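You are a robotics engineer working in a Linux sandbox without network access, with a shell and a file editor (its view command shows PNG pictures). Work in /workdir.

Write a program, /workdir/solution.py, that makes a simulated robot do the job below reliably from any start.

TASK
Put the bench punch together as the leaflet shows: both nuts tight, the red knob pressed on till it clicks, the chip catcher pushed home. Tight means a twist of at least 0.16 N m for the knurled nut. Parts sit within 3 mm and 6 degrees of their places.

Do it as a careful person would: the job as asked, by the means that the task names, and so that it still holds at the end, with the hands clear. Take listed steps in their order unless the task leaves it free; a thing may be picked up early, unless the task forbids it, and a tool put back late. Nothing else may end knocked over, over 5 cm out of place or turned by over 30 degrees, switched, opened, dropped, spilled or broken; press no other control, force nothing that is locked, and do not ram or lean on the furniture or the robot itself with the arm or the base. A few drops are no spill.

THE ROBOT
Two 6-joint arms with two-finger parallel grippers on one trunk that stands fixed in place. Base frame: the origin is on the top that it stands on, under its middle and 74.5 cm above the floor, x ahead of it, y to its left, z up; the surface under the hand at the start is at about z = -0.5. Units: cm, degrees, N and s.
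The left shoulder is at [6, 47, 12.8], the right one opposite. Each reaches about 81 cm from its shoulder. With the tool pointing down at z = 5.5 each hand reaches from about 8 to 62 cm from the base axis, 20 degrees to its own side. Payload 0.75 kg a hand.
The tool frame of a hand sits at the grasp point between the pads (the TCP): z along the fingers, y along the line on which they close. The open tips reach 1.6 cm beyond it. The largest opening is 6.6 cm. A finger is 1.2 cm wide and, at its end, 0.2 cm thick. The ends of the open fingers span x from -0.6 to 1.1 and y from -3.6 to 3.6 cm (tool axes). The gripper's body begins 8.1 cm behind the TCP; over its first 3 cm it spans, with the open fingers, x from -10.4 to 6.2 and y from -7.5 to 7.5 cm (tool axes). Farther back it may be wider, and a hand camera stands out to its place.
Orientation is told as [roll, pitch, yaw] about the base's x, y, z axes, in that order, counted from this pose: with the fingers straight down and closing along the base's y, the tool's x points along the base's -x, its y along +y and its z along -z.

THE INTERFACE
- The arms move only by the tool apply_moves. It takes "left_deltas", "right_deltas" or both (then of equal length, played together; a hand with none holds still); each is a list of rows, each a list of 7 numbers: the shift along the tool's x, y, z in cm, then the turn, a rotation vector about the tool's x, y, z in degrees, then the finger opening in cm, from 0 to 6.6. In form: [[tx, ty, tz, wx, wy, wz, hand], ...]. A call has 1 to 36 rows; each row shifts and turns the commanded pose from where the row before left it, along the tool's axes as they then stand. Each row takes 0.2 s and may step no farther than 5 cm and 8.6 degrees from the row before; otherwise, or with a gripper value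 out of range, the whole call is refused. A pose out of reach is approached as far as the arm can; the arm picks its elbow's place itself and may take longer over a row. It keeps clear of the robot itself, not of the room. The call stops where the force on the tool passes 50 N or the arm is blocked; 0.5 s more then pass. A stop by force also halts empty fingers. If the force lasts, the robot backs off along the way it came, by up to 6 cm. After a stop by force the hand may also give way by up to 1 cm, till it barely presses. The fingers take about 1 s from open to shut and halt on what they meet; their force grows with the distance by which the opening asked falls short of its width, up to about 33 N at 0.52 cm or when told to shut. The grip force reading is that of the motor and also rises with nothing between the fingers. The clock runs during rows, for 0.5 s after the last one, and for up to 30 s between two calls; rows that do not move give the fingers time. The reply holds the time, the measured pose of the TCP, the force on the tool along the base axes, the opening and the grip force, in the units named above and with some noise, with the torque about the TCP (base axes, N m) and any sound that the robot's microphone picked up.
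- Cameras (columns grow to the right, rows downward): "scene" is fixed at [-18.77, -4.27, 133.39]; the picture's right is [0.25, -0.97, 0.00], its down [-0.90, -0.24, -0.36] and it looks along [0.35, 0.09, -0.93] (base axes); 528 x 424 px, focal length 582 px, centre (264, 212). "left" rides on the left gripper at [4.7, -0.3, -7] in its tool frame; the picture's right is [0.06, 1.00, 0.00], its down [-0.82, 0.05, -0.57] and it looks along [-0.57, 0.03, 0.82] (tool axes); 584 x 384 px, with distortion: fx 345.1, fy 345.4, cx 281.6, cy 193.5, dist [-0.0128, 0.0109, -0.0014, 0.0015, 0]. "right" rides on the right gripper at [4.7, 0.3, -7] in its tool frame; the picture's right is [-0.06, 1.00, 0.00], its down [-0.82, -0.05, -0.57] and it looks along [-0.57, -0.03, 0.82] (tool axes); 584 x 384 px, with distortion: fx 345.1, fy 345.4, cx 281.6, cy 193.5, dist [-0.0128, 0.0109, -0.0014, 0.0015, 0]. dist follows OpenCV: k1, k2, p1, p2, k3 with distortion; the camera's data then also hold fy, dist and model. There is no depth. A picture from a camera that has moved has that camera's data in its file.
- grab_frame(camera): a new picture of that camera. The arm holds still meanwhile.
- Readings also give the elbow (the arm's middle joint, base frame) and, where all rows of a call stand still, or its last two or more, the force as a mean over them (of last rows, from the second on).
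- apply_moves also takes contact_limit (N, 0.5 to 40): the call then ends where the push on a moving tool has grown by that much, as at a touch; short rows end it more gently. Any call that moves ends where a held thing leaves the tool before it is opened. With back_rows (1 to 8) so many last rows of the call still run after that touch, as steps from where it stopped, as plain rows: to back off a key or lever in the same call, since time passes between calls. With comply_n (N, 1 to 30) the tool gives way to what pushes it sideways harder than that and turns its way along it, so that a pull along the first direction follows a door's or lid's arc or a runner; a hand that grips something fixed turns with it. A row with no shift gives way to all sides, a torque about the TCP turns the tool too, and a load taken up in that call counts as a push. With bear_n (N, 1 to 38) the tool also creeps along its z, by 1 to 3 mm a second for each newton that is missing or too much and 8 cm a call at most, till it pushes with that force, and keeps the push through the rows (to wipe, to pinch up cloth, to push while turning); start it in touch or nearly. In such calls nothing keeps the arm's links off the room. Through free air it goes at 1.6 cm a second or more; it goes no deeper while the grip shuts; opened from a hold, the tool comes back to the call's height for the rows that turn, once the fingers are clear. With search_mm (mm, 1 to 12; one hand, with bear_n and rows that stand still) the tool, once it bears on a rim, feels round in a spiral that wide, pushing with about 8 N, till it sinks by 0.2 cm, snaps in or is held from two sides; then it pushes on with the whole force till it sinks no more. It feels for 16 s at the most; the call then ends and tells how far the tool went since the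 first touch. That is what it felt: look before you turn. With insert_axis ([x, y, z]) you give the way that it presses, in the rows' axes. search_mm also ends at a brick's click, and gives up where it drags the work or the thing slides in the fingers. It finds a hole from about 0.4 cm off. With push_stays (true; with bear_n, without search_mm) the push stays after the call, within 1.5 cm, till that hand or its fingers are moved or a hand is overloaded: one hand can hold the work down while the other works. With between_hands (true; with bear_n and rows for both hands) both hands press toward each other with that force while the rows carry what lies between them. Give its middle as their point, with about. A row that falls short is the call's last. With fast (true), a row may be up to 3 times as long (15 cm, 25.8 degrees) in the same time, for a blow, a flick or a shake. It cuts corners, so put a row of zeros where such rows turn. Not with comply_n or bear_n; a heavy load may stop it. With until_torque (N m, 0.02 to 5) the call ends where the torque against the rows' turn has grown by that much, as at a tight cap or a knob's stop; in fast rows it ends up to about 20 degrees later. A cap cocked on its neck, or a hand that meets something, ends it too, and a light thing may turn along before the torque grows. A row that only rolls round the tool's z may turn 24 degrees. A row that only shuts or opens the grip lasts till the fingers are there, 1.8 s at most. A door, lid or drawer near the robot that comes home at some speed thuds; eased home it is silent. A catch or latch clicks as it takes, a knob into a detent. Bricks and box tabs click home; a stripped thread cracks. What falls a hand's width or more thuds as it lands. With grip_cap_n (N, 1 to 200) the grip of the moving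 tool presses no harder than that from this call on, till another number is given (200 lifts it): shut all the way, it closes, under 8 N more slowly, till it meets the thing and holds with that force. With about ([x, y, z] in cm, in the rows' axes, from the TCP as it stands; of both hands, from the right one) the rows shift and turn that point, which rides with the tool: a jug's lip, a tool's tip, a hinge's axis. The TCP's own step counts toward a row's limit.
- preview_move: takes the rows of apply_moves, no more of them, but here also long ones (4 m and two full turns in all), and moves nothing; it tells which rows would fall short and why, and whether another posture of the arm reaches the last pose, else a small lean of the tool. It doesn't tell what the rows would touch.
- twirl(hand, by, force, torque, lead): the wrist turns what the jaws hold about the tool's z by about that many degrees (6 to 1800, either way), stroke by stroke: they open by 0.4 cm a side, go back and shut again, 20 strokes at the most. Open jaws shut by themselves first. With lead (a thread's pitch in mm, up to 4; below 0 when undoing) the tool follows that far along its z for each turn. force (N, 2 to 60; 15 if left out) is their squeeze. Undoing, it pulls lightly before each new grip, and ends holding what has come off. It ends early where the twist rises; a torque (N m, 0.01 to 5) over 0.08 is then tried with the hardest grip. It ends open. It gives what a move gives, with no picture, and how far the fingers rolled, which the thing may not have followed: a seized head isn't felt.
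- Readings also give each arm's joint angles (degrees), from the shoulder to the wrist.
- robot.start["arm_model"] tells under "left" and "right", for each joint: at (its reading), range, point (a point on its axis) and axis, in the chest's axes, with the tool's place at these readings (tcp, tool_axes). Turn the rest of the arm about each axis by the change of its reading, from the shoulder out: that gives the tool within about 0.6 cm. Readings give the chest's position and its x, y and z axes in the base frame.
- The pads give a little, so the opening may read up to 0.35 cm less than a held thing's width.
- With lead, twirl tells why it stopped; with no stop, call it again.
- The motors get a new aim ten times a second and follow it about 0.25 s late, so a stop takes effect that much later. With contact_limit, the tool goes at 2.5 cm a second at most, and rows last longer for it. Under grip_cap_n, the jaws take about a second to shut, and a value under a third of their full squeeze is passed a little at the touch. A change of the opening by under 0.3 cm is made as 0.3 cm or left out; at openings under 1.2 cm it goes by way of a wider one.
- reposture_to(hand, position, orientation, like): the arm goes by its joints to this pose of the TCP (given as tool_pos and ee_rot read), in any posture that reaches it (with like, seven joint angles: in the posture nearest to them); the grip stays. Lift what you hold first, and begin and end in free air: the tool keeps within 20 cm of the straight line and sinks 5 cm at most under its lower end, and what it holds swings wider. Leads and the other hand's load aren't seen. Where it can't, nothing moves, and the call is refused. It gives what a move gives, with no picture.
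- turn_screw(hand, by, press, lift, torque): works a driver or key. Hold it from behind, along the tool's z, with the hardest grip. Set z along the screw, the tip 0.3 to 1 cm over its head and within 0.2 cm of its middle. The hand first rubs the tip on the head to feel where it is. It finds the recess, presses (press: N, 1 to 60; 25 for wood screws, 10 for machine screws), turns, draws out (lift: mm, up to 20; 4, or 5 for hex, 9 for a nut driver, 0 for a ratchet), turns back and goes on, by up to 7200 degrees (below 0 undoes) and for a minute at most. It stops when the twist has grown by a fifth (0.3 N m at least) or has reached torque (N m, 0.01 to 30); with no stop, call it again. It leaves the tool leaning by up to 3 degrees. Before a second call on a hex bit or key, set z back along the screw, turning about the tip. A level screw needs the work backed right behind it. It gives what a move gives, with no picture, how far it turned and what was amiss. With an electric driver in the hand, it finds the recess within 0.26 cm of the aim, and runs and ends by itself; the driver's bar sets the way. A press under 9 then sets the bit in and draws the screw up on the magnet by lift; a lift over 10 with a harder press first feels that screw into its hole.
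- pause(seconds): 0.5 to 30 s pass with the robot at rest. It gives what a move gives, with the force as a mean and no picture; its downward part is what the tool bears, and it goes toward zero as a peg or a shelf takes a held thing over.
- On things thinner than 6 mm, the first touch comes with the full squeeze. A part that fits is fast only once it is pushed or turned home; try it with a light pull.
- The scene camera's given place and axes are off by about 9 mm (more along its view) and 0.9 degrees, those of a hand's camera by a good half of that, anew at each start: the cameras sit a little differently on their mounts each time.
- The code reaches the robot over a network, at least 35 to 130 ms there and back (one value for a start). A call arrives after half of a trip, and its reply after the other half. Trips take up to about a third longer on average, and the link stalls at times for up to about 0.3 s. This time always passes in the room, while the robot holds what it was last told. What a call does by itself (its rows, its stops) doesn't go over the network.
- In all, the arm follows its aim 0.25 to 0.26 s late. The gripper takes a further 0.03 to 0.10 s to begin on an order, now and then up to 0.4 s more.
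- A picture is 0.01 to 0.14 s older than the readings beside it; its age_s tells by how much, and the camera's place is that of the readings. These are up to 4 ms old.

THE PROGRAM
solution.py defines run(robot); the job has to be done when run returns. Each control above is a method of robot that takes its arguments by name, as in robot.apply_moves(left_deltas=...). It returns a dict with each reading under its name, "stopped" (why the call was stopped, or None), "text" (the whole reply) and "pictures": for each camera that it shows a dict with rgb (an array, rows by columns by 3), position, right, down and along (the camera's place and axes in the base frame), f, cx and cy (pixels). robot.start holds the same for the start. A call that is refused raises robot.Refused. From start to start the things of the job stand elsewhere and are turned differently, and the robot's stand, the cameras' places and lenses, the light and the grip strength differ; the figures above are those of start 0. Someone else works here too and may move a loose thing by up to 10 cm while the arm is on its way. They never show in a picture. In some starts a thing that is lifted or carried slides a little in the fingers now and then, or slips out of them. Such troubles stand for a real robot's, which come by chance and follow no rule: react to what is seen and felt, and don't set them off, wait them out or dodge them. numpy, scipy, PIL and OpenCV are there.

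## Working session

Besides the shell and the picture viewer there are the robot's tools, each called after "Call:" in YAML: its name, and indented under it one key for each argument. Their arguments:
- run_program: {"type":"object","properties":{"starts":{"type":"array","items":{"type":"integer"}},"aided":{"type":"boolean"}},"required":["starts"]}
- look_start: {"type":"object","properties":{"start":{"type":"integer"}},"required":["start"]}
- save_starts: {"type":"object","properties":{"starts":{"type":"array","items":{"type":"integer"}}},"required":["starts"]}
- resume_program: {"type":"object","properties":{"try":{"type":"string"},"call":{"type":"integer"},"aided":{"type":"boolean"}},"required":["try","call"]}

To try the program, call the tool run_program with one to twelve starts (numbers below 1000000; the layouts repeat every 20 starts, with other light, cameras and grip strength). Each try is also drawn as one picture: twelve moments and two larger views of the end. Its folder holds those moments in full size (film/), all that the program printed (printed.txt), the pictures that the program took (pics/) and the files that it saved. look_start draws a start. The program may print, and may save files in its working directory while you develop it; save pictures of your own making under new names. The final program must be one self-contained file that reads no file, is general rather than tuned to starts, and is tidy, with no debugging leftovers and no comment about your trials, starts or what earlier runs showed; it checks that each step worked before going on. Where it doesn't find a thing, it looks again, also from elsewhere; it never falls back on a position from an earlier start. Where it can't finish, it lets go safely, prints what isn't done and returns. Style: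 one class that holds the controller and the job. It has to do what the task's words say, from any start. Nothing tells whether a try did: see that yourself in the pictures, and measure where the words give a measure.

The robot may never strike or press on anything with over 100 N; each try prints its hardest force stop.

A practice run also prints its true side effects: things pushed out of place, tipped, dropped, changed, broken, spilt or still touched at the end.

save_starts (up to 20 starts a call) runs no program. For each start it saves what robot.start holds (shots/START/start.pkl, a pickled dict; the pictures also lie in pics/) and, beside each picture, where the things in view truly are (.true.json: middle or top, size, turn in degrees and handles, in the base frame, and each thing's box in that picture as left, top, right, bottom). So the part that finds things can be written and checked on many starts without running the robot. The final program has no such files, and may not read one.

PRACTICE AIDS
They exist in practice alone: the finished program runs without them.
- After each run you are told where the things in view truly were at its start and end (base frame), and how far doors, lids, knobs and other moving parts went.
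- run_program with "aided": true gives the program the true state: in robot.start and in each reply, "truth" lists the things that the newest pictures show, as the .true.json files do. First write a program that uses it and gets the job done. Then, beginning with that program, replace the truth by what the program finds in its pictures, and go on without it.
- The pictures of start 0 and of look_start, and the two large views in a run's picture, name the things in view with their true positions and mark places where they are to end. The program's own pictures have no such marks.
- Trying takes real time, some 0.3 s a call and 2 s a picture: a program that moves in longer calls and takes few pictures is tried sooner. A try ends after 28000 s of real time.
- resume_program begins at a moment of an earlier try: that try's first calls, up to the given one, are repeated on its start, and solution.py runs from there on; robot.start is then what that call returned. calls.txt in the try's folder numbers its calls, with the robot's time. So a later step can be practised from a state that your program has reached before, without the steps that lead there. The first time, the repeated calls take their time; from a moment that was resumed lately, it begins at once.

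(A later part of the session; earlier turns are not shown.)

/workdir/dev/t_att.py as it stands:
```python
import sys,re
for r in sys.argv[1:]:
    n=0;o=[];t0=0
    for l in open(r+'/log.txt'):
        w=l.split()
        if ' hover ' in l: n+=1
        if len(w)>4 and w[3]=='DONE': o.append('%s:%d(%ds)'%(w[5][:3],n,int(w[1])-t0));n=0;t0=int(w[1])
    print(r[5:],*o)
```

```bash
cd /workdir && awk '$1>=403 && $1<=540' runs/039_start58/log.txt | cut -c1-230
```

```text
 403   866  119   base 0.78 1110.59 True [0.03 0.01 -0.02 0.08 -0.16 -0.00]
 403   866  119   trace 15:0.0 14:0.0 14:0.1 15:0.0 14:0.0
 403   866  119 confirm pin 0.90 14.59 0.04 [-0.06 0.01 0.01 -0.07 0.45 0.00] TRUE [-4.02 0.03 7.10]t0 y103 base [0.15 -0.37 0.16]
 403   866  119 DONE 5 pin
 407   877  120 inspect pin 2 pin 0.72 13.35 tilt 80.75 [29.06 -28.19 0.07] [-0.01 0.01 0.08]
 408   882  122 plan pin 6.05 r33:5.5 r49:1.8 [31.43 -9.84]
 410   887  122   before grip 0.86 124.85 [0.00 0.03 0.00 -0.01 0.03 0.00]
 415   896  122     sneak 3 [0.11 -0.05 0.12] [-0.31 -0.16 -0.03 0.25 -0.05 0.04]
 416   897  122   gripped pin 1.54 1.69
 418   900  122   in hand pin 0.87 96.79 True [0.18 0.01 0.02 -0.38 -4.64 0.20]
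 420   907  123   in hand pin 0.87 95.97 True [0.01 -0.00 -0.02 0.03 -0.09 -0.01]
 420   907  123   base 0.85 78.59 True [-0.06 0.08 -0.02 0.00 0.02 0.12]
 424   914  123     sneak 3 [-0.12 -0.10 -0.23] [0.06 0.01 0.40 0.43 0.20 0.24]
 425   918  123   down 2.70 [-0.08 -0.05 2.84]
 429   924  123     sneak 3 [-0.00 0.08 0.09] [-0.15 -0.10 0.06 -0.11 0.54 -0.50]
 429   924  123   hover 0 [-0.02 0.09 0.49]
 430   929  123   down 0.70 [0.05 0.48 1.74]
 431   929  123   in hand pin 0.90 72.66 True [-0.01 0.00 -0.01 0.17 2.50 -0.07]
 431   929  123   base 0.64 104.40 True [0.01 -0.01 0.04 -0.18 -0.10 -0.58]
 431   929  123   seen [-0.02 0.35 0.19] TRUE [-4.02 -0.01 7.10]t0 y103 [3.98 0.42 8.70]t4 y144 base [0.18 -0.45 0.16]
 436   937  123     sneak 3 [0.01 0.03 -0.01] [0.05 0.07 -0.07 0.13 -0.08 -0.15]
 436   937  123   hover 1 [-0.02 0.05 0.39]
 437   941  124   down 0.70 [0.05 0.46 1.65]
 438   943  124   down 0.30 [0.26 1.09 1.58]
 439   943  124   >> apply_moves stopped in row 3 (right hand): it sank and bears again, or is held from two sides; the commanded pose is now the measured one the right tool went since the first touch: [-0.35, 0.2, -0.58] / stoppe
 440   954  124   in hand pin 0.63 70.00 False [-0.65 -0.01 0.76 -0.26 6.81 -0.05]
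 440   954  124   base 0.45 78.19 True [-0.01 -0.05 -0.03 -0.07 -0.20 0.28]
 440   954  124   seen [0.01 1.67 -0.42] TRUE [-4.02 0.01 7.10]t0 y103 [3.57 0.68 8.30]t16 y145 base [0.21 -0.40 0.16]
 441   958  124   slide -0.22 [0.08 0.55 1.18]
 442   958  124   in hand pin 0.68 60.16 True [0.03 -0.06 -0.02 0.36 -0.44 -0.05]
 442   958  125   base 0.59 111.11 True [-0.08 -0.11 0.00 -0.31 -0.24 -0.04]
 442   958  125   bound? [0.23 0.59 1.14] TRUE [-4.02 0.01 7.10]t0 y103 [3.39 -0.65 8.30]t9 y143 base [0.32 -0.32 0.16]
 443   966  125   slide -0.16 [0.48 0.59 1.09]
 444   966  125   in hand pin 0.58 52.49 True [-0.09 -0.00 -0.03 0.27 0.18 -0.15]
 444   966  125   base 0.68 118.33 True [0.07 0.04 -0.02 -0.16 -0.21 0.19]
 444   966  125   bound? [0.43 0.55 1.21] TRUE [-4.02 0.02 7.10]t0 y103 [3.61 -0.69 8.30]t13 y144 base [0.24 -0.33 0.16]
 445   975  125   slide -0.09 [0.72 0.61 1.12]
 446   975  125   in hand pin 0.41 39.02 True [-0.10 0.00 -0.02 -0.03 3.08 0.01]
 446   975  126   base 0.60 105.72 True [0.09 0.03 -0.02 -0.05 0.12 0.41]
 446   975  126   bound? [0.52 0.41 1.19] TRUE [-4.02 0.05 7.10]t0 y103 [3.82 -0.75 8.30]t15 y144 base [0.15 -0.33 0.16]
 448   984  126   slide -0.11 [0.43 0.63 1.20]
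 449   984  126   in hand pin 0.59 58.87 False [-0.09 0.10 -0.01 0.20 -3.90 -0.22]
 449   984  126   base 0.63 116.67 True [-0.04 -0.06 -0.03 -0.15 -0.06 -0.18]
 449   984  126   bound? [0.56 0.99 1.36] TRUE [-4.02 0.04 7.10]t0 y103 [3.60 -0.70 8.30]t15 y144 base [0.20 -0.29 0.16]
 451   993  126   slide 0.06 [0.31 0.30 1.16]
 452   993  126   in hand pin 0.39 37.42 True [0.01 0.01 -0.00 -0.04 -0.06 0.01]
 452   993  127   base 0.59 126.70 True [-0.02 -0.00 0.00 -0.19 0.10 0.18]
 452   993  127   bound? [0.31 0.29 1.14] TRUE [-4.02 0.05 7.10]t0 y103 [3.47 -1.28 8.30]t20 y144 base [0.22 -0.30 0.16]
 453  1001  127   slide -0.16 [0.01 0.17 0.26]
 454  1001  127   in hand pin 0.50 47.17 False [-0.37 -0.15 0.21 -0.10 3.19 0.02]
 454  1001  127   base 0.61 150.52 True [-0.02 -0.05 0.04 -0.25 0.11 0.01]
 454  1001  127   bound? [0.24 0.29 0.34] TRUE [-4.02 0.05 7.10]t0 y103 [3.06 -1.63 7.60]t29 y143 base [0.26 -0.26 0.16]
 460  1015  129   base 0.55 686.95 True [0.07 0.15 0.01 -0.15 -0.12 -0.44]
 460  1015  129   trace -7:0.2 -6:1.5 -9:1.6 -6:1.6 -7:1.3
 460  1015  129 confirm pin 0.23 -5.63 1.56 [-0.15 0.03 1.55 5.68 -0.48 -0.03] TRUE [-4.02 0.02 7.10]t0 y103 [2.55 -6.63 0.90]t91 y157 base [0.15 -0.38 0.16]
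 462  1024  131   base 0.61 1329.95 True [0.02 -0.01 -0.06 -0.01 0.08 -0.03]
 462  1024  131   trace -12:0.1 -13:1.3 -12:1.3 -15:1.5 -12:1.2
 462  1024  131 confirm pin 0.16 -11.63 1.31 [0.05 -0.08 1.26 7.14 4.83 0.21] TRUE [-4.02 0.02 7.10]t0 y103 [2.55 -6.63 0.90]t91 y157 base [0.13 -0.36 0.16]
 462  1024  131 TROUBLE 6 the pin does not sit right
 464  1030  133   base 0.75 849.63 True [0.09 -0.06 0.02 0.01 -0.21 -0.05]
 468  1039  135   base 0.65 868.03 True [-0.08 0.06 0.03 -0.02 -0.16 0.07]
 468  1039  135   trace -7:0.1 -7:1.6 -7:1.7 -6:1.3 -8:1.6
 468  1039  135 confirm pin 0.19 -6.35 1.25 [-0.03 -0.14 1.19 6.37 -4.14 -0.20] TRUE [-4.02 0.02 7.10]t0 y103 [2.55 -6.63 0.90]t91 y157 base [0.12 -0.35 0.16]
 470  1044  136   base 0.60 1262.25 True [-0.02 0.01 -0.03 -0.16 -0.05 -0.02]
 470  1044  137   trace -10:0.1 -11:1.2 -12:1.2 -11:1.2 -13:1.4
 470  1044  137 confirm pin 0.17 -10.16 0.10 [-0.09 -0.04 0.01 -3.11 1.18 -0.00] TRUE [-4.02 0.02 7.10]t0 y103 [2.55 -6.63 0.90]t91 y157 base [0.14 -0.36 0.16]
 474  1052  138   base 0.59 804.60 True [-0.01 0.01 -0.04 -0.10 -0.15 0.04]
 474  1052  138   trace -12:0.4 -12:0.5 -11:0.5 -11:0.4 -12:0.4
 474  1052  138 confirm spring 0.15 -11.24 0.50 [-0.19 0.28 0.43 4.31 1.61 0.08] TRUE [2.45 -6.67 0.80]t90 y-24 [-4.08 -0.10 7.20]t0 y-64 base [0.14 -0.37 0.16]
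 476  1061  140   base 0.55 1133.23 True [-0.07 -0.01 -0.09 0.00 -0.14 0.02]
 476  1061  140   trace -18:0.2 -15:0.6 -18:0.5 -18:0.5 -18:0.5
 476  1061  140 confirm spring 0.17 -15.11 0.60 [0.37 -0.30 0.55 -11.15 -4.72 0.07] TRUE [2.45 -6.67 0.80]t90 y-24 [-4.08 -0.10 7.20]t0 y-64 base [0.21 -0.39 0.16]
 486  1076  142 spot 12.24 [28.00 -15.50] ('spring', 30, 0.75)
 486  1076  143 spot 2.29 [26.75 -18.50] ('pin', 1, 0.43)
 494  1095  146 inspect spring 4 spring 0.59 17.39 tilt 89.23 [28.28 -14.94 -0.24] [0.82 2.26 -0.09]
 495  1101  148 plan spring 3.87 r39:3.4 r50:1.7 [32.62 -9.53]
 498  1112  148   before grip 0.51 62.22 [-0.03 -0.02 -0.00 -0.00 0.00 -0.00]
 502  1119  148     sneak 3 [-0.03 -0.04 0.02] [-0.01 -0.11 -0.11 0.06 -0.04 0.39]
 503  1120  148   gripped spring 1.58 1.64
 505  1123  148   in hand spring 0.59 38.32 True [0.01 0.03 0.01 -0.14 1.81 -0.07]
 508  1133  148   in hand spring 0.50 33.58 True [-0.07 -0.01 0.04 0.36 -4.47 0.17]
 508  1133  149   base 0.65 108.92 True [0.06 0.05 0.05 0.19 -0.03 0.02]
 513  1142  149     sneak 3 [0.24 -0.05 0.50] [-0.42 -0.48 -0.01 -0.51 -0.11 0.23]
 513  1142  149   hover 0 [0.24 0.05 0.90]
 514  1147  149   down -0.37 [-0.00 0.17 0.34]
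 515  1149  149   down -0.77 [-0.00 0.19 0.32]
 516  1149  149   in hand spring 0.30 20.50 True [0.00 -0.03 -0.01 0.25 -4.04 0.14]
 516  1149  149   base 0.73 110.43 True [-0.04 -0.02 0.01 -0.01 -0.04 -0.04]
 516  1149  149   seen [0.04 0.19 -0.07] TRUE [4.02 -0.02 7.20]t1 y-94 [-3.98 -0.07 7.20]t0 y-63 base [0.18 -0.41 0.16]
 521  1157  149     sneak 3 [-0.10 0.01 -0.03] [0.12 0.08 -0.04 0.05 -0.15 0.14]
 521  1157  149   hover 1 [-0.13 0.00 0.37]
 522  1161  149   down -0.37 [-0.16 0.05 0.74]
 523  1161  149   >> apply_moves stopped in row 3 (right hand): it sank and bears again, or is held from two sides; the commanded pose is now the measured one the right tool went since the first touch: [0.35, 0.02, -0.45] / stoppe
 524  1177  149   in hand spring 0.30 18.97 True [-0.06 0.00 -0.00 0.17 -3.25 0.10]
 524  1177  150   base 0.68 108.18 True [-0.03 0.01 0.01 -0.11 -0.01 -0.01]
 524  1177  150   seen [0.27 0.14 -0.17] TRUE [4.11 0.01 7.20]t0 y-93 [-3.98 -0.07 7.20]t0 y-64 base [0.21 -0.43 0.16]
 530  1190  151   base 0.64 763.93 True [0.04 -0.02 0.03 -0.22 -0.00 0.03]
 530  1190  151   trace 9:0.1 3:0.2 8:0.1 9:0.1 9:0.1
 530  1190  151 confirm spring 0.60 8.89 0.14 [0.12 0.11 0.01 0.25 -1.63 0.00] TRUE [4.11 0.01 7.20]t0 y-93 [-3.98 -0.07 7.20]t0 y-64 base [0.17 -0.40 0.16]
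 530  1190  151 DONE 4 spring
 540  1202  153 spot 1.22 [42.00 -1.50] ('nut', -15, 0.11)
```

```bash
cd /workdir && grep -E "TROUBLE" runs/039_start5[2-79]/log.txt | cut -c1-200; python3 dev/t_att.py runs/039_*
```

```text
runs/039_start53/log.txt: 510  1090  110 TROUBLE 9 the nut is no longer where it was seen
runs/039_start55/log.txt: 295   688   80 TROUBLE 3 the spring would not go in
runs/039_start56/log.txt:1331  1586  135 TROUBLE 11 there is no room for the hand at the catcher
runs/039_start57/log.txt: 386   815  106 TROUBLE 8 the nut is no longer where it was seen
runs/039_start59/log.txt: 839  1755  137 TROUBLE 11 the catcher does not sit right
039_start52 bus:2(335s) bus:2(145s) gui:1(94s) spr:2(102s) spr:1(69s) pin:1(75s) pin:1(74s) bar:1(85s) nut:1(343s) nut:1(328s) kno:1(84s) cat:0(146s)
039_start53 bus:1(193s) bus:1(64s) gui:1(90s) spr:1(68s) spr:2(72s) pin:1(69s) pin:1(70s) bar:2(89s) nut:1(304s) nut:1(447s) kno:1(80s) cat:0(206s)
039_start54 bus:1(195s) bus:1(59s) gui:1(92s) spr:1(63s) spr:2(90s) pin:1(70s) pin:1(77s) bar:1(91s) nut:1(272s) nut:1(271s) kno:2(107s) cat:0(182s)
039_start55 bus:1(240s) bus:2(78s) gui:1(92s) spr:16(408s) spr:1(58s) pin:1(74s) pin:1(73s) bar:1(79s) nut:1(397s) nut:1(310s) kno:1(94s) cat:0(137s)
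039_start56 bus:1(195s) bus:2(73s) gui:3(193s) spr:3(96s) spr:2(73s) pin:1(72s) pin:1(68s) bar:1(112s) nut:1(295s) nut:1(307s) kno:1(94s) cat:0(230s)
039_start57 bus:1(193s) bus:1(61s) gui:2(98s) spr:3(96s) spr:1(56s) pin:1(67s) pin:1(67s) bar:1(96s) nut:1(385s) nut:1(284s) kno:1(119s) cat:0(165s)
039_start58 bus:1(326s) bus:1(155s) gui:5(157s) spr:2(97s) spr:1(60s) pin:1(71s) spr:4(324s)
039_start59 bus:1(325s) bus:1(86s) gui:1(80s) spr:1(95s) spr:2(95s) pin:1(70s) pin:1(70s) bar:1(75s) nut:2(311s) nut:1(307s) kno:2(104s) cat:0(223s)
```

```bash
cd /workdir && cat src/g_see.py
```

```text
    # ------------------------------------------------------------------------ looking

    def look(self, hand):
        picture = self.robot.grab_frame(camera=hand.name)["pictures"][hand.name]
        view = make_view(picture)
        view.hand, view.read = hand, inverse(hand.chain, camera_pose(picture) @ hand.told_mount)
        view.load = self.load_of(hand)
        if view.read is None:
            view.read = hand.read
        mask_fingers(view, hand.finger_mount, hand.width)
        return view

    def camera(self, view):
        """The pose of the bench in a view's camera frame."""
        if view.hand is None:
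            return view.fixed
        return view.hand.mount @ inv(forward(view.hand.chain, view.read + view.hand.offsets))

    def stance(self, hand, point, lean, roll, spin):
        """An orientation of the tool at a point: leaning away from the shoulder and sideways, spun about itself."""
        return turn(EZ, heading(point - hand.chain.shoulder)) @ turn(EX, roll) @ turn(EY, 180 - lean) @ turn(EZ, spin)

    def effort(self, hand, joints):
        return np.abs(joints - self.joints(hand)).max() / 100

    def look_at(self, hand, point, distance, cost, ignore=()):
        """Take a picture of a point from the free place with the least cost(line of sight, tool pose).

        If there is none at this distance, it is tried from farther off.
        """
        options, lens = [], inv(hand.mount)
        for angles in itertools.product((-10, 5, 20, 35, 50), (-20, 0, 20), range(-160, 161, 20)):
            pose = self.stance(hand, point, *angles)
            pose = shift(point - apply(pose @ lens, EZ * distance)) @ pose
            joints = self.solve(hand, pose)
            if joints is not None:
                options.append((cost((pose @ lens)[:3, 2], pose) + self.effort(hand, joints), joints, pose @ lens))
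        for _, joints, eye in sorted(options, key=lambda option: option[0]):
            sight_line = point + np.outer(np.arange(2.5, distance, 0.5), -eye[:3, 2])
            if (self.room_at(sight_line, ignore).min() > 0.3
                    and self.clearances(hand, [joints], hand.width, self.load_of(hand)).min() > TRAVEL_GAP
                    and self.route(hand, joints) is not None and not self.fouls_stand(hand, joints, OPEN)):
                self.travel(hand, joints)
                return [self.look(hand)]
        return self.look_at(hand, point, distance + 5, cost, ignore) if distance < 25 else []

    def fit(self, thing, views, pose, spread, reaches=(8, 5, 3, 2, 2), pivot=None):
        """Fit a thing to the views; spread counts along the axes of the pivot, or else along the thing's own."""
        pivot, sightings = pose if pivot is None else pivot, []
        for view in views:
            camera = self.camera(view)
            view.blockers = [(other, inv(camera @ other.pose)) for other in self.things if other.pose is not None]
            if view.load:
                view.blockers.append((view.load[0], inv(view.hand.mount @ view.load[1])))
            sightings.append((view, thing, camera, inv(pivot) @ pose))
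            if thing is self.base:
                sightings += [(view, rider, camera, inv(pivot) @ pose @ STEPS[rider.step].seat)
                              for rider in self.fitted()]
        found = fit_pose(pivot, sightings, spread, reaches)
        found.kind, found.pose = thing.kind, found.pose @ inv(pivot) @ pose
        found.merit = found.count * (1 - 0.4 / max(found.share, 0.01)) * thing.shape.spacing * (1 + 0.4 * (thing.kind == "spring"))
        return found

    def match(self, shape, views, poses, offsets, blur, detail=70):
        """Try each pose at all offsets; returns (score, pose at its best offset) with the best first."""
        cameras, ranking = [self.camera(view) for view in views], []
        for pose in poses:
            sums, counts = np.zeros((2, len(offsets)))
            for view, camera in zip(views, cameras):
                placed, steps = camera @ pose, offsets @ camera[:3, :3].T
                middles = apply(placed, shape.middle) + steps
                ahead = np.all(np.abs(middles[:, :2]) < middles[:, 2:] * [0.85, 0.6] + norm(shape.high - shape.middle), axis=1)
                if not ahead.any():
                    continue
                points, tangents = outline(shape, apply(inv(placed), -steps[ahead].mean(0)))
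                if len(points):
                    chosen = np.linspace(0, len(points) - 1, detail).astype(int)
                    fits, seen = match_shifts(view, apply(placed, points[chosen]), tangents[chosen] @ placed[:3, :3].T,
                                              steps[ahead], blur)
                    sums[ahead] += fits
                    counts[ahead] += seen
            scores = sums / (counts + 0.5 * detail * np.sqrt(len(views)) + 1)
            ranking.append((scores.max(), shift(offsets[scores.argmax()]) @ pose))
        return sorted(ranking, key=lambda entry: -entry[0])

    # ------------------------------------------------------------------------ calibration

    def calibrate_mount(self, hand):
        """Find where the camera really sits from the fingers in its picture."""
        fingers, view = finger_edges(hand.width), make_view(self.robot.start["pictures"][hand.name])
        told, offsets = hand.told_mount, lattice(span(1.6, 0.08), span(1.6, 0.08), span(2.4, 0.2))
        fits, _ = match_shifts(view, apply(told, fingers.shape.points[::3]),
                               fingers.shape.tangents[::3] @ told[:3, :3].T, offsets, 2.5)
        hand.mount = hand.finger_mount = fit_pose(shift(offsets[fits.argmax()]) @ told,
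                                                  [(view, fingers, np.eye(4), np.eye(4))], [0.4] * 3 + [0.3] * 3).pose

    def sight(self, thing, view, guesses, reaches=(10, 6, 4, 3, 2, 2)):
        """Note where one picture shows a fixture, as a clue to the errors of the joints' readings."""
        self.sightings = [old for old in self.sightings if old.read is not view.read or old.thing is not thing]
        found = max((self.fit(thing, [view], guess, [1.5] * 3 + [4] * 3, reaches) for guess in guesses),
                    key=lambda fit: fit.count * fit.share)
        if found.share > 0.45 and found.count > 70:
            noise = found.covariance + np.diag([0.05] * 3 + [0.15] * 3) ** 2
            self.sightings.append(Record(thing=thing, hand=view.hand, read=view.read, seen=self.camera(view) @ found.pose,
                                         whiten=inv(np.linalg.cholesky(noise))))
            if thing.pose is None:
                thing.pose = self.on_table(found.pose)

    def adjust(self):
        """Solve for the joint offsets, camera mounts, table height and fixture poses that explain all sightings."""
        fixtures = self.all_of(*FIXTURES)
        spread = np.r_[np.tile([2.0] * 6 + [0.05] * 3 + [0.3] * 3, 2), 1.0, [100.0] * 3 * len(fixtures)]
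        for tolerance in (100, 30, 10, 4, 4, 4):
            strayed = np.hstack([np.r_[hand.offsets, to_twist(inv(hand.finger_mount) @ hand.mount)] for hand in self.hands]
                                + [self.table + 0.5, np.zeros(3 * len(fixtures))])
            slopes, gaps = [np.diag(1 / spread)], [-strayed / spread]
            for sighting in self.sightings:
                hand, pose = sighting.hand, sighting.thing.pose
                *frames, tool = link_frames(hand.chain, sighting.read + hand.offsets)
                slope, arm, place = np.zeros((6, len(spread))), 12 * (hand is self.hands[1]), 25 + 3 * FIXTURES.index(sighting.thing.kind)
                for joint, (link, axis) in enumerate(zip(frames, JOINT_AXES)):
                    slope[:, arm + joint] = -adjoint(inv(pose) @ link)[:, 3 + axis]
                slope[:, arm + 6:arm + 12] = adjoint(inv(pose) @ tool)
                slope[[2, 0, 1, 5], [24, place, place + 1, place + 2]] = 1
                gap = sighting.whiten @ to_twist(inv(hand.mount @ inv(tool) @ pose) @ sighting.seen)
                sighting.error = norm(gap)
                weight = (1 + (sighting.error / tolerance) ** 2) ** -0.5
                slopes.append(weight * sighting.whiten @ slope)
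                gaps.append(weight * gap)
            step = np.linalg.lstsq(np.vstack(slopes), np.hstack(gaps), rcond=None)[0]
            for hand, change in zip(self.hands, step[:24].reshape(2, 12)):
                hand.offsets, hand.mount = hand.offsets + change[:6], hand.mount @ from_twist(change[6:])
            self.table += step[24]
            for thing, (x, y, yaw) in zip(fixtures, step[25:].reshape(-1, 3)):
                if thing.pose is not None:
                    thing.pose = thing.pose @ from_twist([x, y, step[24], 0, 0, yaw])

    def calibrate_arm(self, hand):
        """Look at the base from many sides and learn from it how far the joints are from their readings."""
        base, middle, views = self.base, np.array([28, 0, self.table]), []
        for distance, *angles in ((38, 25, 0, 150), (29, 20, 20, 100), (30, 5, 0, 40), (34, 5, -20, -20),
                                  (26, 25, 20, -80), (24, 40, -15, -150)):
            point = middle if base.pose is None else apply(base.pose, EZ * DECK_Z)
            wish = self.stance(hand, point, *np.multiply(angles, (1, -SIDES[hand.name], -SIDES[hand.name])))
            for view in self.look_at(hand, point, distance, lambda _, pose: 9 * norm((pose - wish)[:3, :3]), [base]):
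                if base.pose is None:
                    poses, reach = [shift(middle) @ turn(EZ, yaw) for yaw in range(0, 360, 5)], 16
                else:
                    poses, reach = [base.pose @ turn(EZ, yaw) for yaw in span(12, 4)], 6
                ranking = self.match(base.shape, [view], poses, lattice(span(reach, 0.5), span(reach, 0.5)), 3, 200)
                self.sight(base, view, [pose for _, pose in ranking[:reach // 2]])
                self.adjust()
                views.append(view)
        if base.pose is None:
            raise RuntimeError("the base was not found")
        for view in views:
            self.sight(base, view, [base.pose], (5, 3, 2, 2))
        self.adjust()
        log("calibrated", hand.name, hand.offsets, self.table, np.array([s.error for s in self.sightings]))  #dbg
        return views

    # ------------------------------------------------------------------------ finding things

    def floor_at(self, points):
        """The height of what lies under each point: the table, a board, the base or a flat part."""
        heights = np.full(len(points), self.table)
        for thing in self.all_of(*FIXTURES, *FLAT):
            if thing.pose is not None:
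                local = apply(inv(thing.pose), np.c_[points[:, :2], heights])[:, :2]
                for box in thing.shape.boxes:
                    inside = np.all((local > box[:2, 0]) & (local < box[:2, 1]), axis=1)
                    top = local @ thing.pose[2, :2] + thing.pose[2, 2] * box[2, 1] + thing.pose[2, 3]
                    heights = np.where(inside, np.maximum(heights, top), heights)
        return heights

    def views_of(self, point, views, most):
        """The views that show a point best: near, and with its surroundings in the picture."""
        ranking = []
        for view in views:
            local = apply(self.camera(view), point + lattice(span(1.5, 1.5), span(1.5, 1.5)))
            view.blockers = [(thing, inv(self.camera(view) @ thing.pose))
                             for thing in self.all_of("base", "leaflet") if thing.pose is not None]
            ranking.append((in_sight(view, local).mean() ** 2 / norm(local[4]), view))
        return [view for worth, view in sorted(ranking, key=lambda entry: -entry[0])[:most] if worth > 0.008]

    def warmth(self, points, views):
        """How much redder than blue the views show each point: near 1 for yellow and red, 0 for grey."""
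        sums, counts = np.zeros((2, len(points)))
        for view in views:
            local, view.blockers = apply(self.camera(view), points), []
            red, _, blue = np.float32(sample(view.rgb, project(view, local))).T
            seen = in_sight(view, local)
            sums, counts = sums + seen * (red - blue) / (red + 10), counts + seen
        return sums / np.maximum(counts, 1)

    def find_leaflet(self, views):
        """Find the leaflet that stands behind the work, so that the arms keep clear of it."""
        leaflet = self.all_of("leaflet")[0]
        poses = [turn(EZ, yaw - 90) @ turn(EX, 61) for yaw in span(30, 2)]
        offsets = lattice(np.arange(32, 66, 0.6), span(36, 0.6), [self.table + 0.4])
        best = max((self.fit(leaflet, views, pose, [0.5] * 3 + [1] * 3)
                    for _, pose in self.match(leaflet.shape, views, poses, offsets, 4, 150)[:5]), key=lambda fit: fit.merit)
        log("leaflet", best.share, best.merit, best.pose[:3, 3])  #dbg
        if best.merit > max(10, leaflet.merit):
            leaflet.pose, leaflet.merit = best.pose, best.merit

    def strange_edges(self, view, opaque):
        """For each pixel: direction and curl of the edges that no known thing explains, and whether the bench shows."""
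        camera, view.blockers = self.camera(view), []
        known = [thing for thing in self.things if thing.pose is not None]
        rows, columns = np.indices(view.free.shape)[:, 2::4, 2::4]
        rays = np.c_[columns.ravel(), rows.ravel(), np.ones(rows.size)] @ inv(view.lens).T * 90
        clear = np.uint8(apply(inv(camera), unit(rays) * 46)[:, 2] < self.table)
        for thing in [Record(kind="stand", shape=STAND, pose=np.eye(4))] + known:
            if thing.kind in ("stand", "leaflet", *opaque):
                back = inv(camera @ thing.pose)
                clear[hidden_by(thing.shape, apply(back, rays), back[:3, 3], 1.5 if thing.kind == "leaflet" else 0.35)] = 0
        free = view.free * cv2.resize(clear.reshape(rows.shape), view.free.shape[::-1])
        edges = np.float32(edge_field(view, 0)) * free[..., None]
        for thing in known:
            for pixel in visible_edges(view, thing, camera @ thing.pose)[1]:
                cv2.circle(edges, np.round(pixel).astype(int).tolist(), 5, (0, 0), -1)
        strength = norm(edges, axis=2, keepdims=True)
        spread = cv2.GaussianBlur(np.dstack([edges, strength]) * strength ** 2 / 1e4, (0, 0), 9)
        curl = spread[..., 2] - norm(spread[..., :2], axis=2)
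        return np.dstack([cv2.GaussianBlur(edges, (0, 0), 5) * 12, (curl - np.median(curl)) * free, free])

    def overviews(self, views, heights, opaque=SOLID):
        """The strange edges of all views merged as if seen from far above, once for each height over the table."""
        downward = frame(np.c_[-EY, -EX, -EZ], [30, 0, 1000 + self.table])
        lens, totals = np.array([[4000, 0, 240], [0, 4000, 128], [0, 0, 1.0]]), np.zeros((len(heights), 256, 480, 4))
        for view in views:
            edges, link = self.strange_edges(view, opaque), self.camera(view) @ downward
            edges[..., :2] = edges[..., :2] @ turn(EZ, 2 * heading([link[0, 0] + link[1, 1], link[1, 0] - link[0, 1]]))[:2, :2]
            for total, height in zip(totals, heights):
                warp = view.lens @ (link[:3, :3] @ inv(lens) * (1000 - height) + np.outer(link[:3, 3], EZ))
                total += cv2.warpPerspective(edges, warp, (480, 256), flags=cv2.WARP_INVERSE_MAP)
        rows, columns = np.indices((256, 480)).reshape(2, -1)
        points = apply(downward, np.c_[columns, rows, np.ones(len(rows))] @ inv(lens).T * 1000)
        return [Record(hand=None, fixed=inv(downward), lens=lens, points=points,
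                       fields={1: np.int16(np.dstack([2 * mean[..., :2] * (mean[..., 3:] > 0), np.ones((256, 480))]))},
                       density=cv2.GaussianBlur(mean[..., 2], (0, 0), 1.5).ravel())
                for mean in totals / (totals[..., 3:] + 0.7)]

    def settle_flat(self, thing, views, pose):
        """The best fit of a board or a flat part near a pose; a part may lean on something."""
        free, views = thing.kind in FLAT, self.views_of(pose[:3, 3], views, 6)
        offsets = lattice(span(2.4, 0.3), span(1.2, 0.3), span(1.2 * free, 0.3)) @ pose[:3, :3].T
        poses = [pose @ about(thing.shape.middle, turn(EX, roll) @ turn(EY, pitch))
                 for roll in span(30 * free, 10) for pitch in span(4 * free, 4)]
        guesses = [pose] + [guess for _, guess in self.match(thing.shape, views, poses, offsets, 3, 100)[:3]]
        spread = [1] * 3 + [0.2 + 6 * free] * 2 + [4]
        best = max((self.fit(thing, views, guess, spread) for guess in guesses), key=lambda fit: fit.merit)
        if thing.kind == "catcher":
            guesses = [best.pose @ shift(nudge) @ about(1.135 * EY, turn(EZ, yaw))
                       for yaw in (0, 180) for nudge in (0 * EZ, *0.2 * np.eye(3), *-0.2 * np.eye(3))]
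            best = max((self.fit(thing, views, guess, spread, (4, 3, 2, 2)) for guess in guesses), key=lambda fit: fit.merit)
        return best

    def find_flat(self, thing, views):
        """Search the views for a board or a flat part, anywhere and turned any way."""
        thing.pose, top, ranking, fits = None, np.median(thing.shape.boxes[:1 + 3 * (thing.kind == "catcher"), 2, 1]), [], []
        lifts = np.array([0.0] if thing.kind in BOARDS else [0, 0.8, 1.7])
        turns = [turn(EZ, yaw) for yaw in range(0, 180 if thing.kind in ("bar", "guide") else 360, 3)]
        offsets = lattice(np.arange(8, 58, 0.7), span(56, 0.7), [self.table])
        if thing.kind in FLAT:
            offsets = offsets[(self.warmth(offsets + 2 * EZ, views) > 0.4) == (thing.kind == "bar")]
        for lift, overview in zip(lifts, self.overviews(views, lifts + top)):
            ranking += self.match(thing.shape, [overview], turns, offsets + lift * EZ, 1, 80)
        while ranking and len(fits) < 6:
            _, pose = max(ranking, key=lambda entry: entry[0])
            ranking = [entry for entry in ranking if norm((entry[1] - pose)[:2] * [10, 0, 0, 1]) > 1.5]
            fits.append(self.settle_flat(thing, views, pose))
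            fits[-1].merit *= fits[-1].pose[2, 3] > self.table - 0.4
        best = max(fits, key=lambda fit: fit.merit)
        log("flat", thing.kind, best.share, np.array([f.merit for f in fits]), best.pose[:3, 3])  #dbg
        if best.merit > 10:
            thing.pose = best.pose

    def identify(self, views, spot):
        """The best fit of any round part still to be fitted, lying in any way, to what the views show at a spot."""
        views, fits = self.views_of(spot, views, 4), []
        if not views:
            return None
        floors = np.unique(np.round(self.floor_at(spot + lattice(span(1.6, 0.8), span(1.6, 0.8))), 1))[:3]
        blur = 2 if norm(apply(self.camera(views[0]), spot)) > 20 else 3
        for kind in sorted({step.kind for step in self.open_steps()} & set(ROUND)):
            part, steps = make_thing(kind), span(1.6, 0.2) * (1.5 if kind == "knob" else 1)
            offsets = lattice(spot[0] + steps, spot[1] + steps, floors)
            poses = [resting(part.shape, turn(EZ, 360 * i / count) @ turn(EY, tilt))
                     for tilt, count in RESTS[kind] for i in range(count)]
            for _, pose in self.match(part.shape, views, poses, offsets, blur, 48)[:4]:
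                fits.append(self.fit(part, views, pose, [0.5] * 3 + [10, 10, 0.01], (6, 4, 3, 2, 2)))
        return max(fits, key=lambda fit: fit.merit - 3 * (self.missing(fit.kind) <= 0), default=None)

    def gather(self, views, opaque=SOLID):
        """Add to the known things the round parts that the views show where edges curl for no known reason."""
        tried = [np.zeros(3)]
        for _ in range(4):
            overviews = self.overviews(views, (0.8, 1.8, 3.0) if opaque is SOLID else (1.8, 4.0, 6.5), opaque)
            points, density = overviews[0].points, np.max([overview.density for overview in overviews], axis=0)
            density *= (points[:, 0] > 1) & (cdist(points, tried).min(1) > 1.3)
            for _ in range(7):
                if density.max() < 1.2 or sum(part.merit > SURE for part in self.all_of(*ROUND)) >= ROUND_PARTS:
                    return
                tried.append(points[density.argmax()])
                found = self.identify(views, np.r_[tried[-1][:2], self.floor_at(tried[-1][None]) + 1])
                log("spot", density.max(), tried[-1][:2], found and (found.kind, round(found.merit), round(float(found.share), 2)))  #dbg
                density *= norm(points - tried[-1], axis=1) > 3.2
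                if found and found.merit > SURE / 2:
                    self.note(make_thing(found.kind, found.pose, found.merit))

    def note(self, part):
        """Keep a newly seen round part in mind; of two that would fill the same room, the surer one stays."""
        core = 0.8 * part.shape.points + 0.2 * part.shape.middle
        rivals = [other for other in self.all_of(*ROUND) if other.pose is not None and other is not part
                  and distance_to(other.shape, apply(inv(other.pose) @ part.pose, core)).min() < 0]
        if all(rival.merit < part.merit for rival in rivals):
            self.forget(part, *rivals)
            self.things.append(part)

    def forget(self, *parts):
        self.things = [thing for thing in self.things if not any(thing is part for part in parts)]

    def survey(self, hand, places, facing=0):
        """Pictures from above of the places (x, y), if need be with the camera facing a given way along x."""
        self.park(self.other(hand))
        hand.opening = OPEN
        return [view for x, y in places for view in self.look_at(
            hand, np.array([x, y, self.table]), 29, lambda sight, _: 6 * abs(sight[2] + 0.9) - 4 * facing * sight[0],
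            self.all_of(*BOARDS, *SOLID))]

    def learn_bench(self):
        """Calibrate both arms and find out where everything lies."""
        views = []
        for hand in self.hands:
            self.calibrate_mount(hand)
        for hand in self.hands:
            self.park(self.other(hand))
            self.find_leaflet(self.calibrate_arm(hand))
            views += self.survey(hand, SURVEY * [1, SIDES[hand.name]])
        for view in views:
            self.sight(self.base, view, [self.base.pose])
        self.adjust()
        for kind in ("parts board", "bar", "catcher", "bar board", "guide"):
            self.find_flat(self.all_of(kind)[0], views)
        for reaches in ((10, 6, 4, 3, 2, 2), (4, 3, 2)):
            for board in self.lying(*BOARDS):
                board.pose = self.on_table(board.pose)
                for view in views:
                    self.sight(board, view, [board.pose], reaches)
            self.adjust()
        for part in self.lying(*FLAT):
            part.pose = self.fit(part, self.views_of(part.pose[:3, 3], views, 5), part.pose, [0.5] * 3 + [3] * 3).pose
        log("bench", self.hands[0].offsets, self.hands[1].offsets, self.table, self.base.pose[:2, 3], heading(self.base.pose[:, 0]))  #dbg
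        self.sightings = []
        self.gather(views)

    def lying(self, *kinds):
        """The things of these kinds that lie loose at a known place."""
        return [thing for thing in self.all_of(*kinds) if thing.pose is not None and thing.step is None]

    def fitted(self):
        return [thing for thing in self.things if thing.step is not None]

    def on_table(self, pose):
        return shift(pose[:2, 3], self.table) @ turn(EZ, heading(pose[:3, 0]))

    def nearer_hand(self, point):
        return min(self.hands, key=lambda hand: norm(hand.chain.shoulder - point) + 0.5 * norm(self.tool(hand)[:3, 3] - point))

    def close_view(self, hand, part, views):
        """One more picture of a part from near by, from a side that the views do not show yet."""
        sights = [inv(self.camera(view))[:3, 2] for view in views]
        self.park(self.other(hand))
        hand.opening = OPEN
        return self.look_at(hand, middle_of(part), 24 if part.kind in FLAT else 15, lambda sight, _: (
            3 * abs(sight[2] + 0.75) + 5 * sum(max(0, sight @ other - 0.7) for other in sights)), [part])

    def inspect(self, part):
        """Look at a loose part until it is plain what it is and how it lies; False if it is not there."""
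        spot, pose, kind, views, found = middle_of(part), part.pose, part.kind, [], None
        for count in range(1, 5):
            views += self.close_view(self.nearer_hand(spot), part, views)
            if count > 1:
                part.pose = None
                found = self.settle_flat(part, views, pose) if kind in FLAT else self.identify(views, spot)
                part.pose = pose
                if found and (found.merit > 11 or found.merit < count):
                    break
        log("inspect", kind, len(views), *((found.kind, found.share, found.merit, "tilt", angle_between(found.pose[:3, 2], EZ), found.pose[:3, 3], (found.pose - pose)[:3, 3]) if found else ()))  #dbg
        if not found or found.merit < 5:
            self.lose(part, spot)
            return False
        part.kind, part.shape, part.pose = found.kind, SHAPES[found.kind], found.pose
        part.merit = SURE * (found.merit > 11) + 1.6 * found.merit
        if kind in ROUND:
            self.note(part)
        return part.kind == kind

    def lose(self, part, spot):
        self.last_seen[part.kind], part.pose, part.step = spot, None, None
        if part.kind in ROUND:
            self.forget(part)

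    def missing(self, kind):
        """How many of the parts of a kind that are still to be fitted lie at no known place."""
        return sum(step.kind == kind for step in self.open_steps()) - len(self.lying(kind))

    def comb(self, kind, views):
        """Search the views for a missing part, and take a closer look at doubtful things."""
        if kind in FLAT:
            return self.find_flat(self.all_of(kind)[0], views)
        for opaque in (SOLID, ROUND):
            if self.missing(kind) > 0:
                self.gather(views, opaque)
                self.clear_doubts(kind)

    def clear_doubts(self, kind):
        for part in self.lying(*ROUND):
            if kind in ROUND and part.merit <= SURE and self.missing(kind) > 0:
                self.inspect(part)

    def search(self, kind):
        """Look for a missing part: around where it was last seen, among the doubtful things, then everywhere."""
        spot = self.last_seen.pop(kind, None)
        if spot is not None and self.missing(kind) > 0:
            self.comb(kind, self.survey(self.nearer_hand(spot), spot[:2] + [(0, 0), (-7, -7), (-7, 7), (7, 7), (7, -7)]))
        if not self.lying(kind):
            self.clear_doubts(kind)
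        for facing in (1, -1):
            if not self.lying(kind):
                self.comb(kind, [view for hand in self.hands
                                 for view in self.survey(hand, WIDE_SURVEY * [1, SIDES[hand.name]], facing)])
        if not self.lying(kind):
            raise RuntimeError("no %s was found" % kind)

    def track_base(self, views, reach=1.5):
        """Follow the base, which slides easily; returns its pose as these views show it."""
        base, steps = self.base, span(reach, 0.08 + reach / 40)
        parts = [(base.shape, 0 * EZ)] + [(part.shape, STEPS[part.step].seat[:3, 3]) for part in self.fitted()]
        punch = make_shape(boxes=np.vstack([shape.boxes + place[:, None] for shape, place in parts]),
                           rods=np.vstack([shape.rods + [x, y, 0, z, z] for shape, (x, y, z) in parts]))
        poses = [base.pose @ turn(EZ, yaw) for yaw in span(4 * reach, 1.5 + reach / 24)]
        guesses = [pose for _, pose in self.match(punch, views, poses, lattice(steps, steps), 3, 400)[:2 + int(reach / 3)]]
        stayed, *moved = [self.fit(base, views, guess, [0.15, 0.15, 0.06, 0.3, 0.3, 0.5]) for guess in [base.pose] + guesses]
        found = max(moved + [stayed], key=lambda fit: max(1.15 * fit.merit + 3, 11) if fit is stayed else fit.merit)
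        log("  base", found.share, found.count, found is stayed, to_twist(inv(base.pose) @ found.pose))  #dbg
        if found.merit < -6:
            raise RuntimeError("the base is not where it was")
        if found.merit < 2:
            return base.pose
        base.pose = self.on_table(found.pose)
        for part in self.fitted():
            part.pose = base.pose @ STEPS[part.step].seat
        return found.pose
```

```bash
cd /workdir && cat src/h_hand.py
```

```text
    # ------------------------------------------------------------------------ planning grips

    def grips_for(self, part):
        """The ways in which either hand can hold a part, with what it costs to move it and to fit it so.

        A nut is best held along its axis. The catcher is best held leaning back, which leaves room for the other hand,
        and with the camera facing the slot.
        """
        for hand, (point, width, spins, slant) in itertools.product(self.hands, HOLDS[part.kind]):
            spheres = gripper_spheres(width + LEEWAY, inv(hand.mount)[:3, 3])
            usual = point == HOLDS[part.kind][0][0]
            handling = REGRIP / 2 + 0.6 * (not usual) + 2 * (spins is ENDWISE) + norm(hand.chain.shoulder - part.pose[:3, 3]) / 200
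            for spin, pitch in itertools.product(spins, sorted({*span(slant, 10), *span(7.5 * (part.kind == "nut" and usual), 2.5)})):
                twirls = part.kind == "nut" and usual and abs(pitch) <= 10
                fitting = twirls * (pitch / 2) ** 2 if usual and (twirls or part.kind != "nut") else np.inf
                pose = shift(PADS * [not twirls, 1, 1]) @ turn(EY, 180 + pitch) @ spin @ inv(shift(point))
                if (distance_to(part.shape, apply(inv(pose), spheres[:, :3])) - spheres[:, 3]).min() > 0.2:
                    crowding = (part.kind == "catcher") * ((0.5 - pose[2, 1]) ** 2 * 25 + 1.5 * (pose[0, 1] > 0))
                    yield Record(hand=hand, pose=pose, width=width, handling=handling, fitting=fitting + crowding)

    def posture_cost(self, hand, tool):
        joints = self.solve(hand, tool) if tool[2, 2] < -0.58 else None
        if joints is None:
            return np.inf
        return (0.1 + (angle_between(tool[:3, 2], -EZ) / 40) ** 2 + 3 * tool[2, 1] ** 2 + 0.3 * (joints[5] / 170) ** 2
                + sum(np.abs(joints - old).max() < 12 for old in hand.tried))

    def hold_cost(self, part, grip, tool, away):
        """How cramped it is to hold a part with the tool at a pose and to shift it by away; infinite if impossible."""
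        hand = grip.hand
        path = [self.solve(hand, pose) for pose in (tool, tool @ shift(0, 0, -1.5), tool @ shift(0, 0, -3),
                                                    shift(away / 2) @ tool, shift(away) @ tool)]
        if any(joints is None for joints in path):
            return np.inf
        room = self.clearances(hand, path[:1], grip.width, ignore=[part])[0]
        if room.min() > 0:
            room = np.minimum(room, self.clearances(hand, path, grip.width + LEEWAY, ignore=[part]).min(0))
        wanted = 0.4 + 0.07 * (1.5 - gripper_spheres(grip.width, inv(hand.mount)[:3, 3])[:, 2])
        margin = min((room[:len(wanted)] / wanted).min(), room[len(wanted):].min() / 2, 1)
        stretch = max(0, 55 - min(joints[2] for joints in path)) / 20
        if margin < 0 or self.fouls_stand(hand, path[0], grip.width + LEEWAY):
            return np.inf
        return 4 * (1 - margin) ** 2 + stretch ** 2 + 20 * max(0, stretch - 1)

    def handiest(self, part, options, away):
        """Of some ways (grip, tool pose) to hold a part, the one with the easiest posture and the most room."""
        best = (np.inf, None)
        for cost, grip, tool in sorted(((grip.fitting + self.posture_cost(grip.hand, tool), grip, tool)
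                                        for grip, tool in options), key=lambda option: option[0]):
            if cost < best[0]:
                best = min(best, (cost + self.hold_cost(part, grip, tool, away), (grip, tool)), key=lambda option: option[0])
        if best[1] is None:
            raise RuntimeError("there is no room for the hand at the %s" % part.kind)
        return best[1]

    def best_turned(self, hand, poses, away):
        """Of some poses for the held part, turned in any way that leaves it looking the same, the handiest."""
        grip = Record(hand=hand, width=hand.girth, fitting=0)
        tools = [tool for pose in poses for tool in pose @ SYMMETRIES[hand.held.kind] @ inv(hand.grip)]
        return self.handiest(hand.held, [(grip, tool) for tool in tools], away)[1] @ hand.grip

    def free_places(self, part):
        """Poses on bare spots of the table where a part can be set down, to be taken anew or by the other hand."""
        grid = lattice(np.arange(9, 44, 2), span(34, 2), [self.table])
        attitudes = [turn(EZ, yaw) @ turn(EY, 90 * (part.kind in ROUND)) for yaw in range(0, 360, 30)]
        for attitude in attitudes + [np.eye(4)] * (part.kind != "pin"):
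            rest = resting(part.shape, attitude)
            points = apply(rest, part.shape.points)
            points = points[np.unique(np.round(points[:, :2] / 1.2), axis=0, return_index=True)[1]]
            room = self.room_at((grid[:, None] + points).reshape(-1, 3), [part]).reshape(len(grid), -1).min(1)
            for y in (-22, -6, 6, 22):
                worth = np.minimum(room, 5) - 0.3 * norm(grid[:, :2] - [15, y], axis=1) - 100 * (room < 1.6)
                yield shift(grid[worth.argmax()]) @ rest

    def way_out(self, step):
        """From the deepest place to which a part has to be led back to where it is first offered up."""
        return self.base.pose[:3, :3] @ (step.entry * [1, 1.1, 1] - step.short) + 1.8 * EZ

    def plan(self, part, step):
        """The first move of the easiest series that takes a part to its step's place or, with no step, to a bare spot.

        Poses of the part and grips are the nodes of a graph. Its links are first priced by posture alone, and are
        checked for room only when they lie on the best way.
        """
        self.park(*self.hands)
        grips, links = list(self.grips_for(part)), {}
        poses = [part.pose, *self.free_places(part)] + ([self.base.pose @ shift(step.short) @ step.seat] if step else [])
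        for (i, pose), (j, grip) in itertools.product(enumerate(poses), enumerate(grips, len(poses))):
            final = bool(step) and pose is poses[-1]
            extra, away = (grip.fitting, self.way_out(step)) if final else (grip.handling, LIFT)
            options = [Record(cost=extra + self.posture_cost(grip.hand, tool), tool=tool, grip=grip, away=away, final=final,
                              checked=False) for tool in pose @ SYMMETRIES[part.kind] @ inv(grip.pose) if tool[2, 2] < -0.58]
            if options:
                links[i, j] = sorted(options, key=lambda option: option.cost)
        costs = np.full((len(poses) + len(grips),) * 2, np.inf)
        for link, options in links.items():
            costs[link] = options[0].cost
        while True:
            totals, before = dijkstra(costs, directed=False, indices=0, return_predecessors=True)
            nodes = [len(poses) - 1 if step else 1 + totals[1:len(poses)].argmin()]
            if np.isinf(totals[nodes[0]]):
                return None
            while nodes[0]:
                nodes.insert(0, before[nodes[0]])
            way = [(min(pair), max(pair)) for pair in zip(nodes, nodes[1:])]
            link = next((link for link in way[-1:] + way if not links[link][0].checked), None)
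            if link is None:
                take, put = links[way[0]][0], links[way[1]][0]
                log("plan", part.kind, totals[nodes[-1]] - REGRIP / 2, *["%s%d:%.1f" % (links[l][0].grip.hand.name[0], angle_between(links[l][0].tool[:3, 2], -EZ), links[l][0].cost) for l in way], put.tool[:2, 3])  #dbg
                return Record(cost=totals[nodes[-1]], grip=take.grip, tool=take.tool, goal=put.tool @ put.grip.pose, final=put.final)
            option = links[link][0]
            option.cost, option.checked = option.cost + self.hold_cost(part, option.grip, option.tool, option.away), True
            links[link].sort(key=lambda option: option.cost)
            costs[link] = links[link][0].cost

    # ------------------------------------------------------------------------ handling

    def grasp(self, part, grip, tool):
        hand = grip.hand
        hand.tried.append(self.reach(hand, tool))
        hand.girth, hand.opening = grip.width, grip.width + LEEWAY
        self.park(self.other(hand))
        self.travel(hand, self.reach(hand, tool @ shift(0, 0, -3)))
        found = self.fit(part, [self.look(hand)], part.pose, [0.2, 0.2, 0.02, 0.2, 0.2, 0.1 if part.kind in ROUND else 1],
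                         (10, 6, 4, 2, 2), tool @ shift(PADS))
        log("  before grip", found.share, found.count, to_twist(inv(tool) @ found.pose @ inv(part.pose) @ tool))  #dbg
        if found.share < 0.3:
            raise RuntimeError("the %s is no longer where it was seen" % part.kind)
        tool = found.pose @ inv(part.pose) @ tool
        part.pose = tool @ grip.pose
        self.sneak(hand, tool, -1.5 * tool[:3, 2])
        self.clasp(hand, part)
        hand.grip[1, 3] = grip.pose[1, 3]
        return hand

    def clasp(self, hand, part):
        self.set_opening(hand, 0)
        log("  gripped", part.kind, hand.width, hand.girth)  #dbg
        hand.held, hand.grip, part.pose = part, inv(self.tool(hand)) @ part.pose, None
        if not self.has_hold(hand):
            self.let_go(hand)
            raise RuntimeError("the fingers missed the %s" % part.kind)

    def pick(self, part, move):
        hand = self.grasp(part, move.grip, move.tool)
        self.glide(hand, shift(LIFT) @ self.tool(hand), 0.4)
        self.check_grip(hand, self.look(hand))

    def has_hold(self, hand):
        return -0.5 < hand.width - hand.girth < 0.2

    def check_grip(self, hand, view):
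        """See how the part sits between the fingers."""
        part, tool = hand.held, inv(self.camera(view)) @ hand.mount
        if not self.has_hold(hand):
            raise RuntimeError("the %s has slipped" % part.kind)
        poses = [tool @ about(PADS, turn(EY, pitch)) @ hand.grip for pitch in span(24, 4)]
        offsets = lattice(span(0.8, 0.08), span(0.16, 0.08), span(0.9, 0.1)) @ tool[:3, :3].T
        guesses = [tool @ hand.grip] + [pose for _, pose in self.match(part.shape, [view], poses, offsets, 3, 150)[:2]]
        stayed, *slid = [self.fit(part, [view], guess, [0.2, 0.1, 0.1, 1.5, 5, 1], (10, 6, 4, 2, 2), tool @ shift(PADS))
                         for guess in guesses]
        doubt = 0.18 if part.kind in ("spring", "catcher") else 0.05
        found = max(slid + [stayed], key=lambda fit: fit.share * (fit.count > 0.7 * stayed.count) + doubt * (
            (fit is stayed) - norm(to_twist(inv(stayed.pose) @ fit.pose) * np.repeat([1, 0.05], 3))))
        log("  in hand", part.kind, found.share, found.count, found is stayed, to_twist(inv(tool @ shift(PADS)) @ found.pose @ inv(hand.grip) @ shift(PADS)))  #dbg
        if found.share > 0.3:
            hand.grip = inv(tool) @ found.pose

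    def release(self, hand, leeway):
        part, hand.held, hand.bound_for = hand.held, None, []
        part.pose = self.tool(hand) @ hand.grip
        self.set_opening(hand, hand.girth + leeway)

    def let_go(self, hand):
        self.release(hand, LEEWAY)
        self.glide(hand, self.tool(hand) @ shift(0, 0, -3), 0.5)

    def carry(self, hand, pose):
        self.travel(hand, self.reach(hand, pose @ inv(hand.grip)))

    def put_down(self, hand, pose):
        self.carry(hand, shift(0, 0, 2.5) @ pose)
        self.check_grip(hand, self.look(hand))
        self.glide(hand, shift(0, 0, 0.6) @ pose @ inv(hand.grip), 0.4)
        self.glide(hand, shift(0, 0, -0.15) @ pose @ inv(hand.grip), 0.1, touching=True)
        self.let_go(hand)

    def set_aside(self, part):
        move = self.inspect(part) and self.plan(part, None)
        if move:
            self.pick(part, move)
            self.put_down(move.grip.hand, move.goal)
            self.inspect(part)
        return bool(move)

    def fetch(self, step):
        """Get a part into a hand that can fit it, setting it down and taking it anew if need be."""
        part = None
        for _ in range(10):
            if part is None:
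                self.search(step.kind)
                part = min(self.lying(step.kind), key=lambda loose: (
                    norm(middle_of(loose) - self.base.pose[:3, 3]) / 10 - loose.pose[2, 2] + 5 * (loose.merit <= SURE)))
            if not self.inspect(part):
                part = None
                continue
            move = self.plan(part, step)
            if move is None:
                neighbours = [other for other in self.lying(*ROUND, *FLAT) if other is not part]
                neighbours.sort(key=lambda other: distance_to(other.shape, apply(inv(other.pose), [middle_of(part)]))[0])
                if not any(self.set_aside(other) for other in neighbours[:2]):
                    break
                continue
            self.pick(part, move)
            if move.final:
                return move.grip.hand
            self.put_down(move.grip.hand, move.goal)
        raise RuntimeError("no way was found to hold the %s" % step.kind)
```

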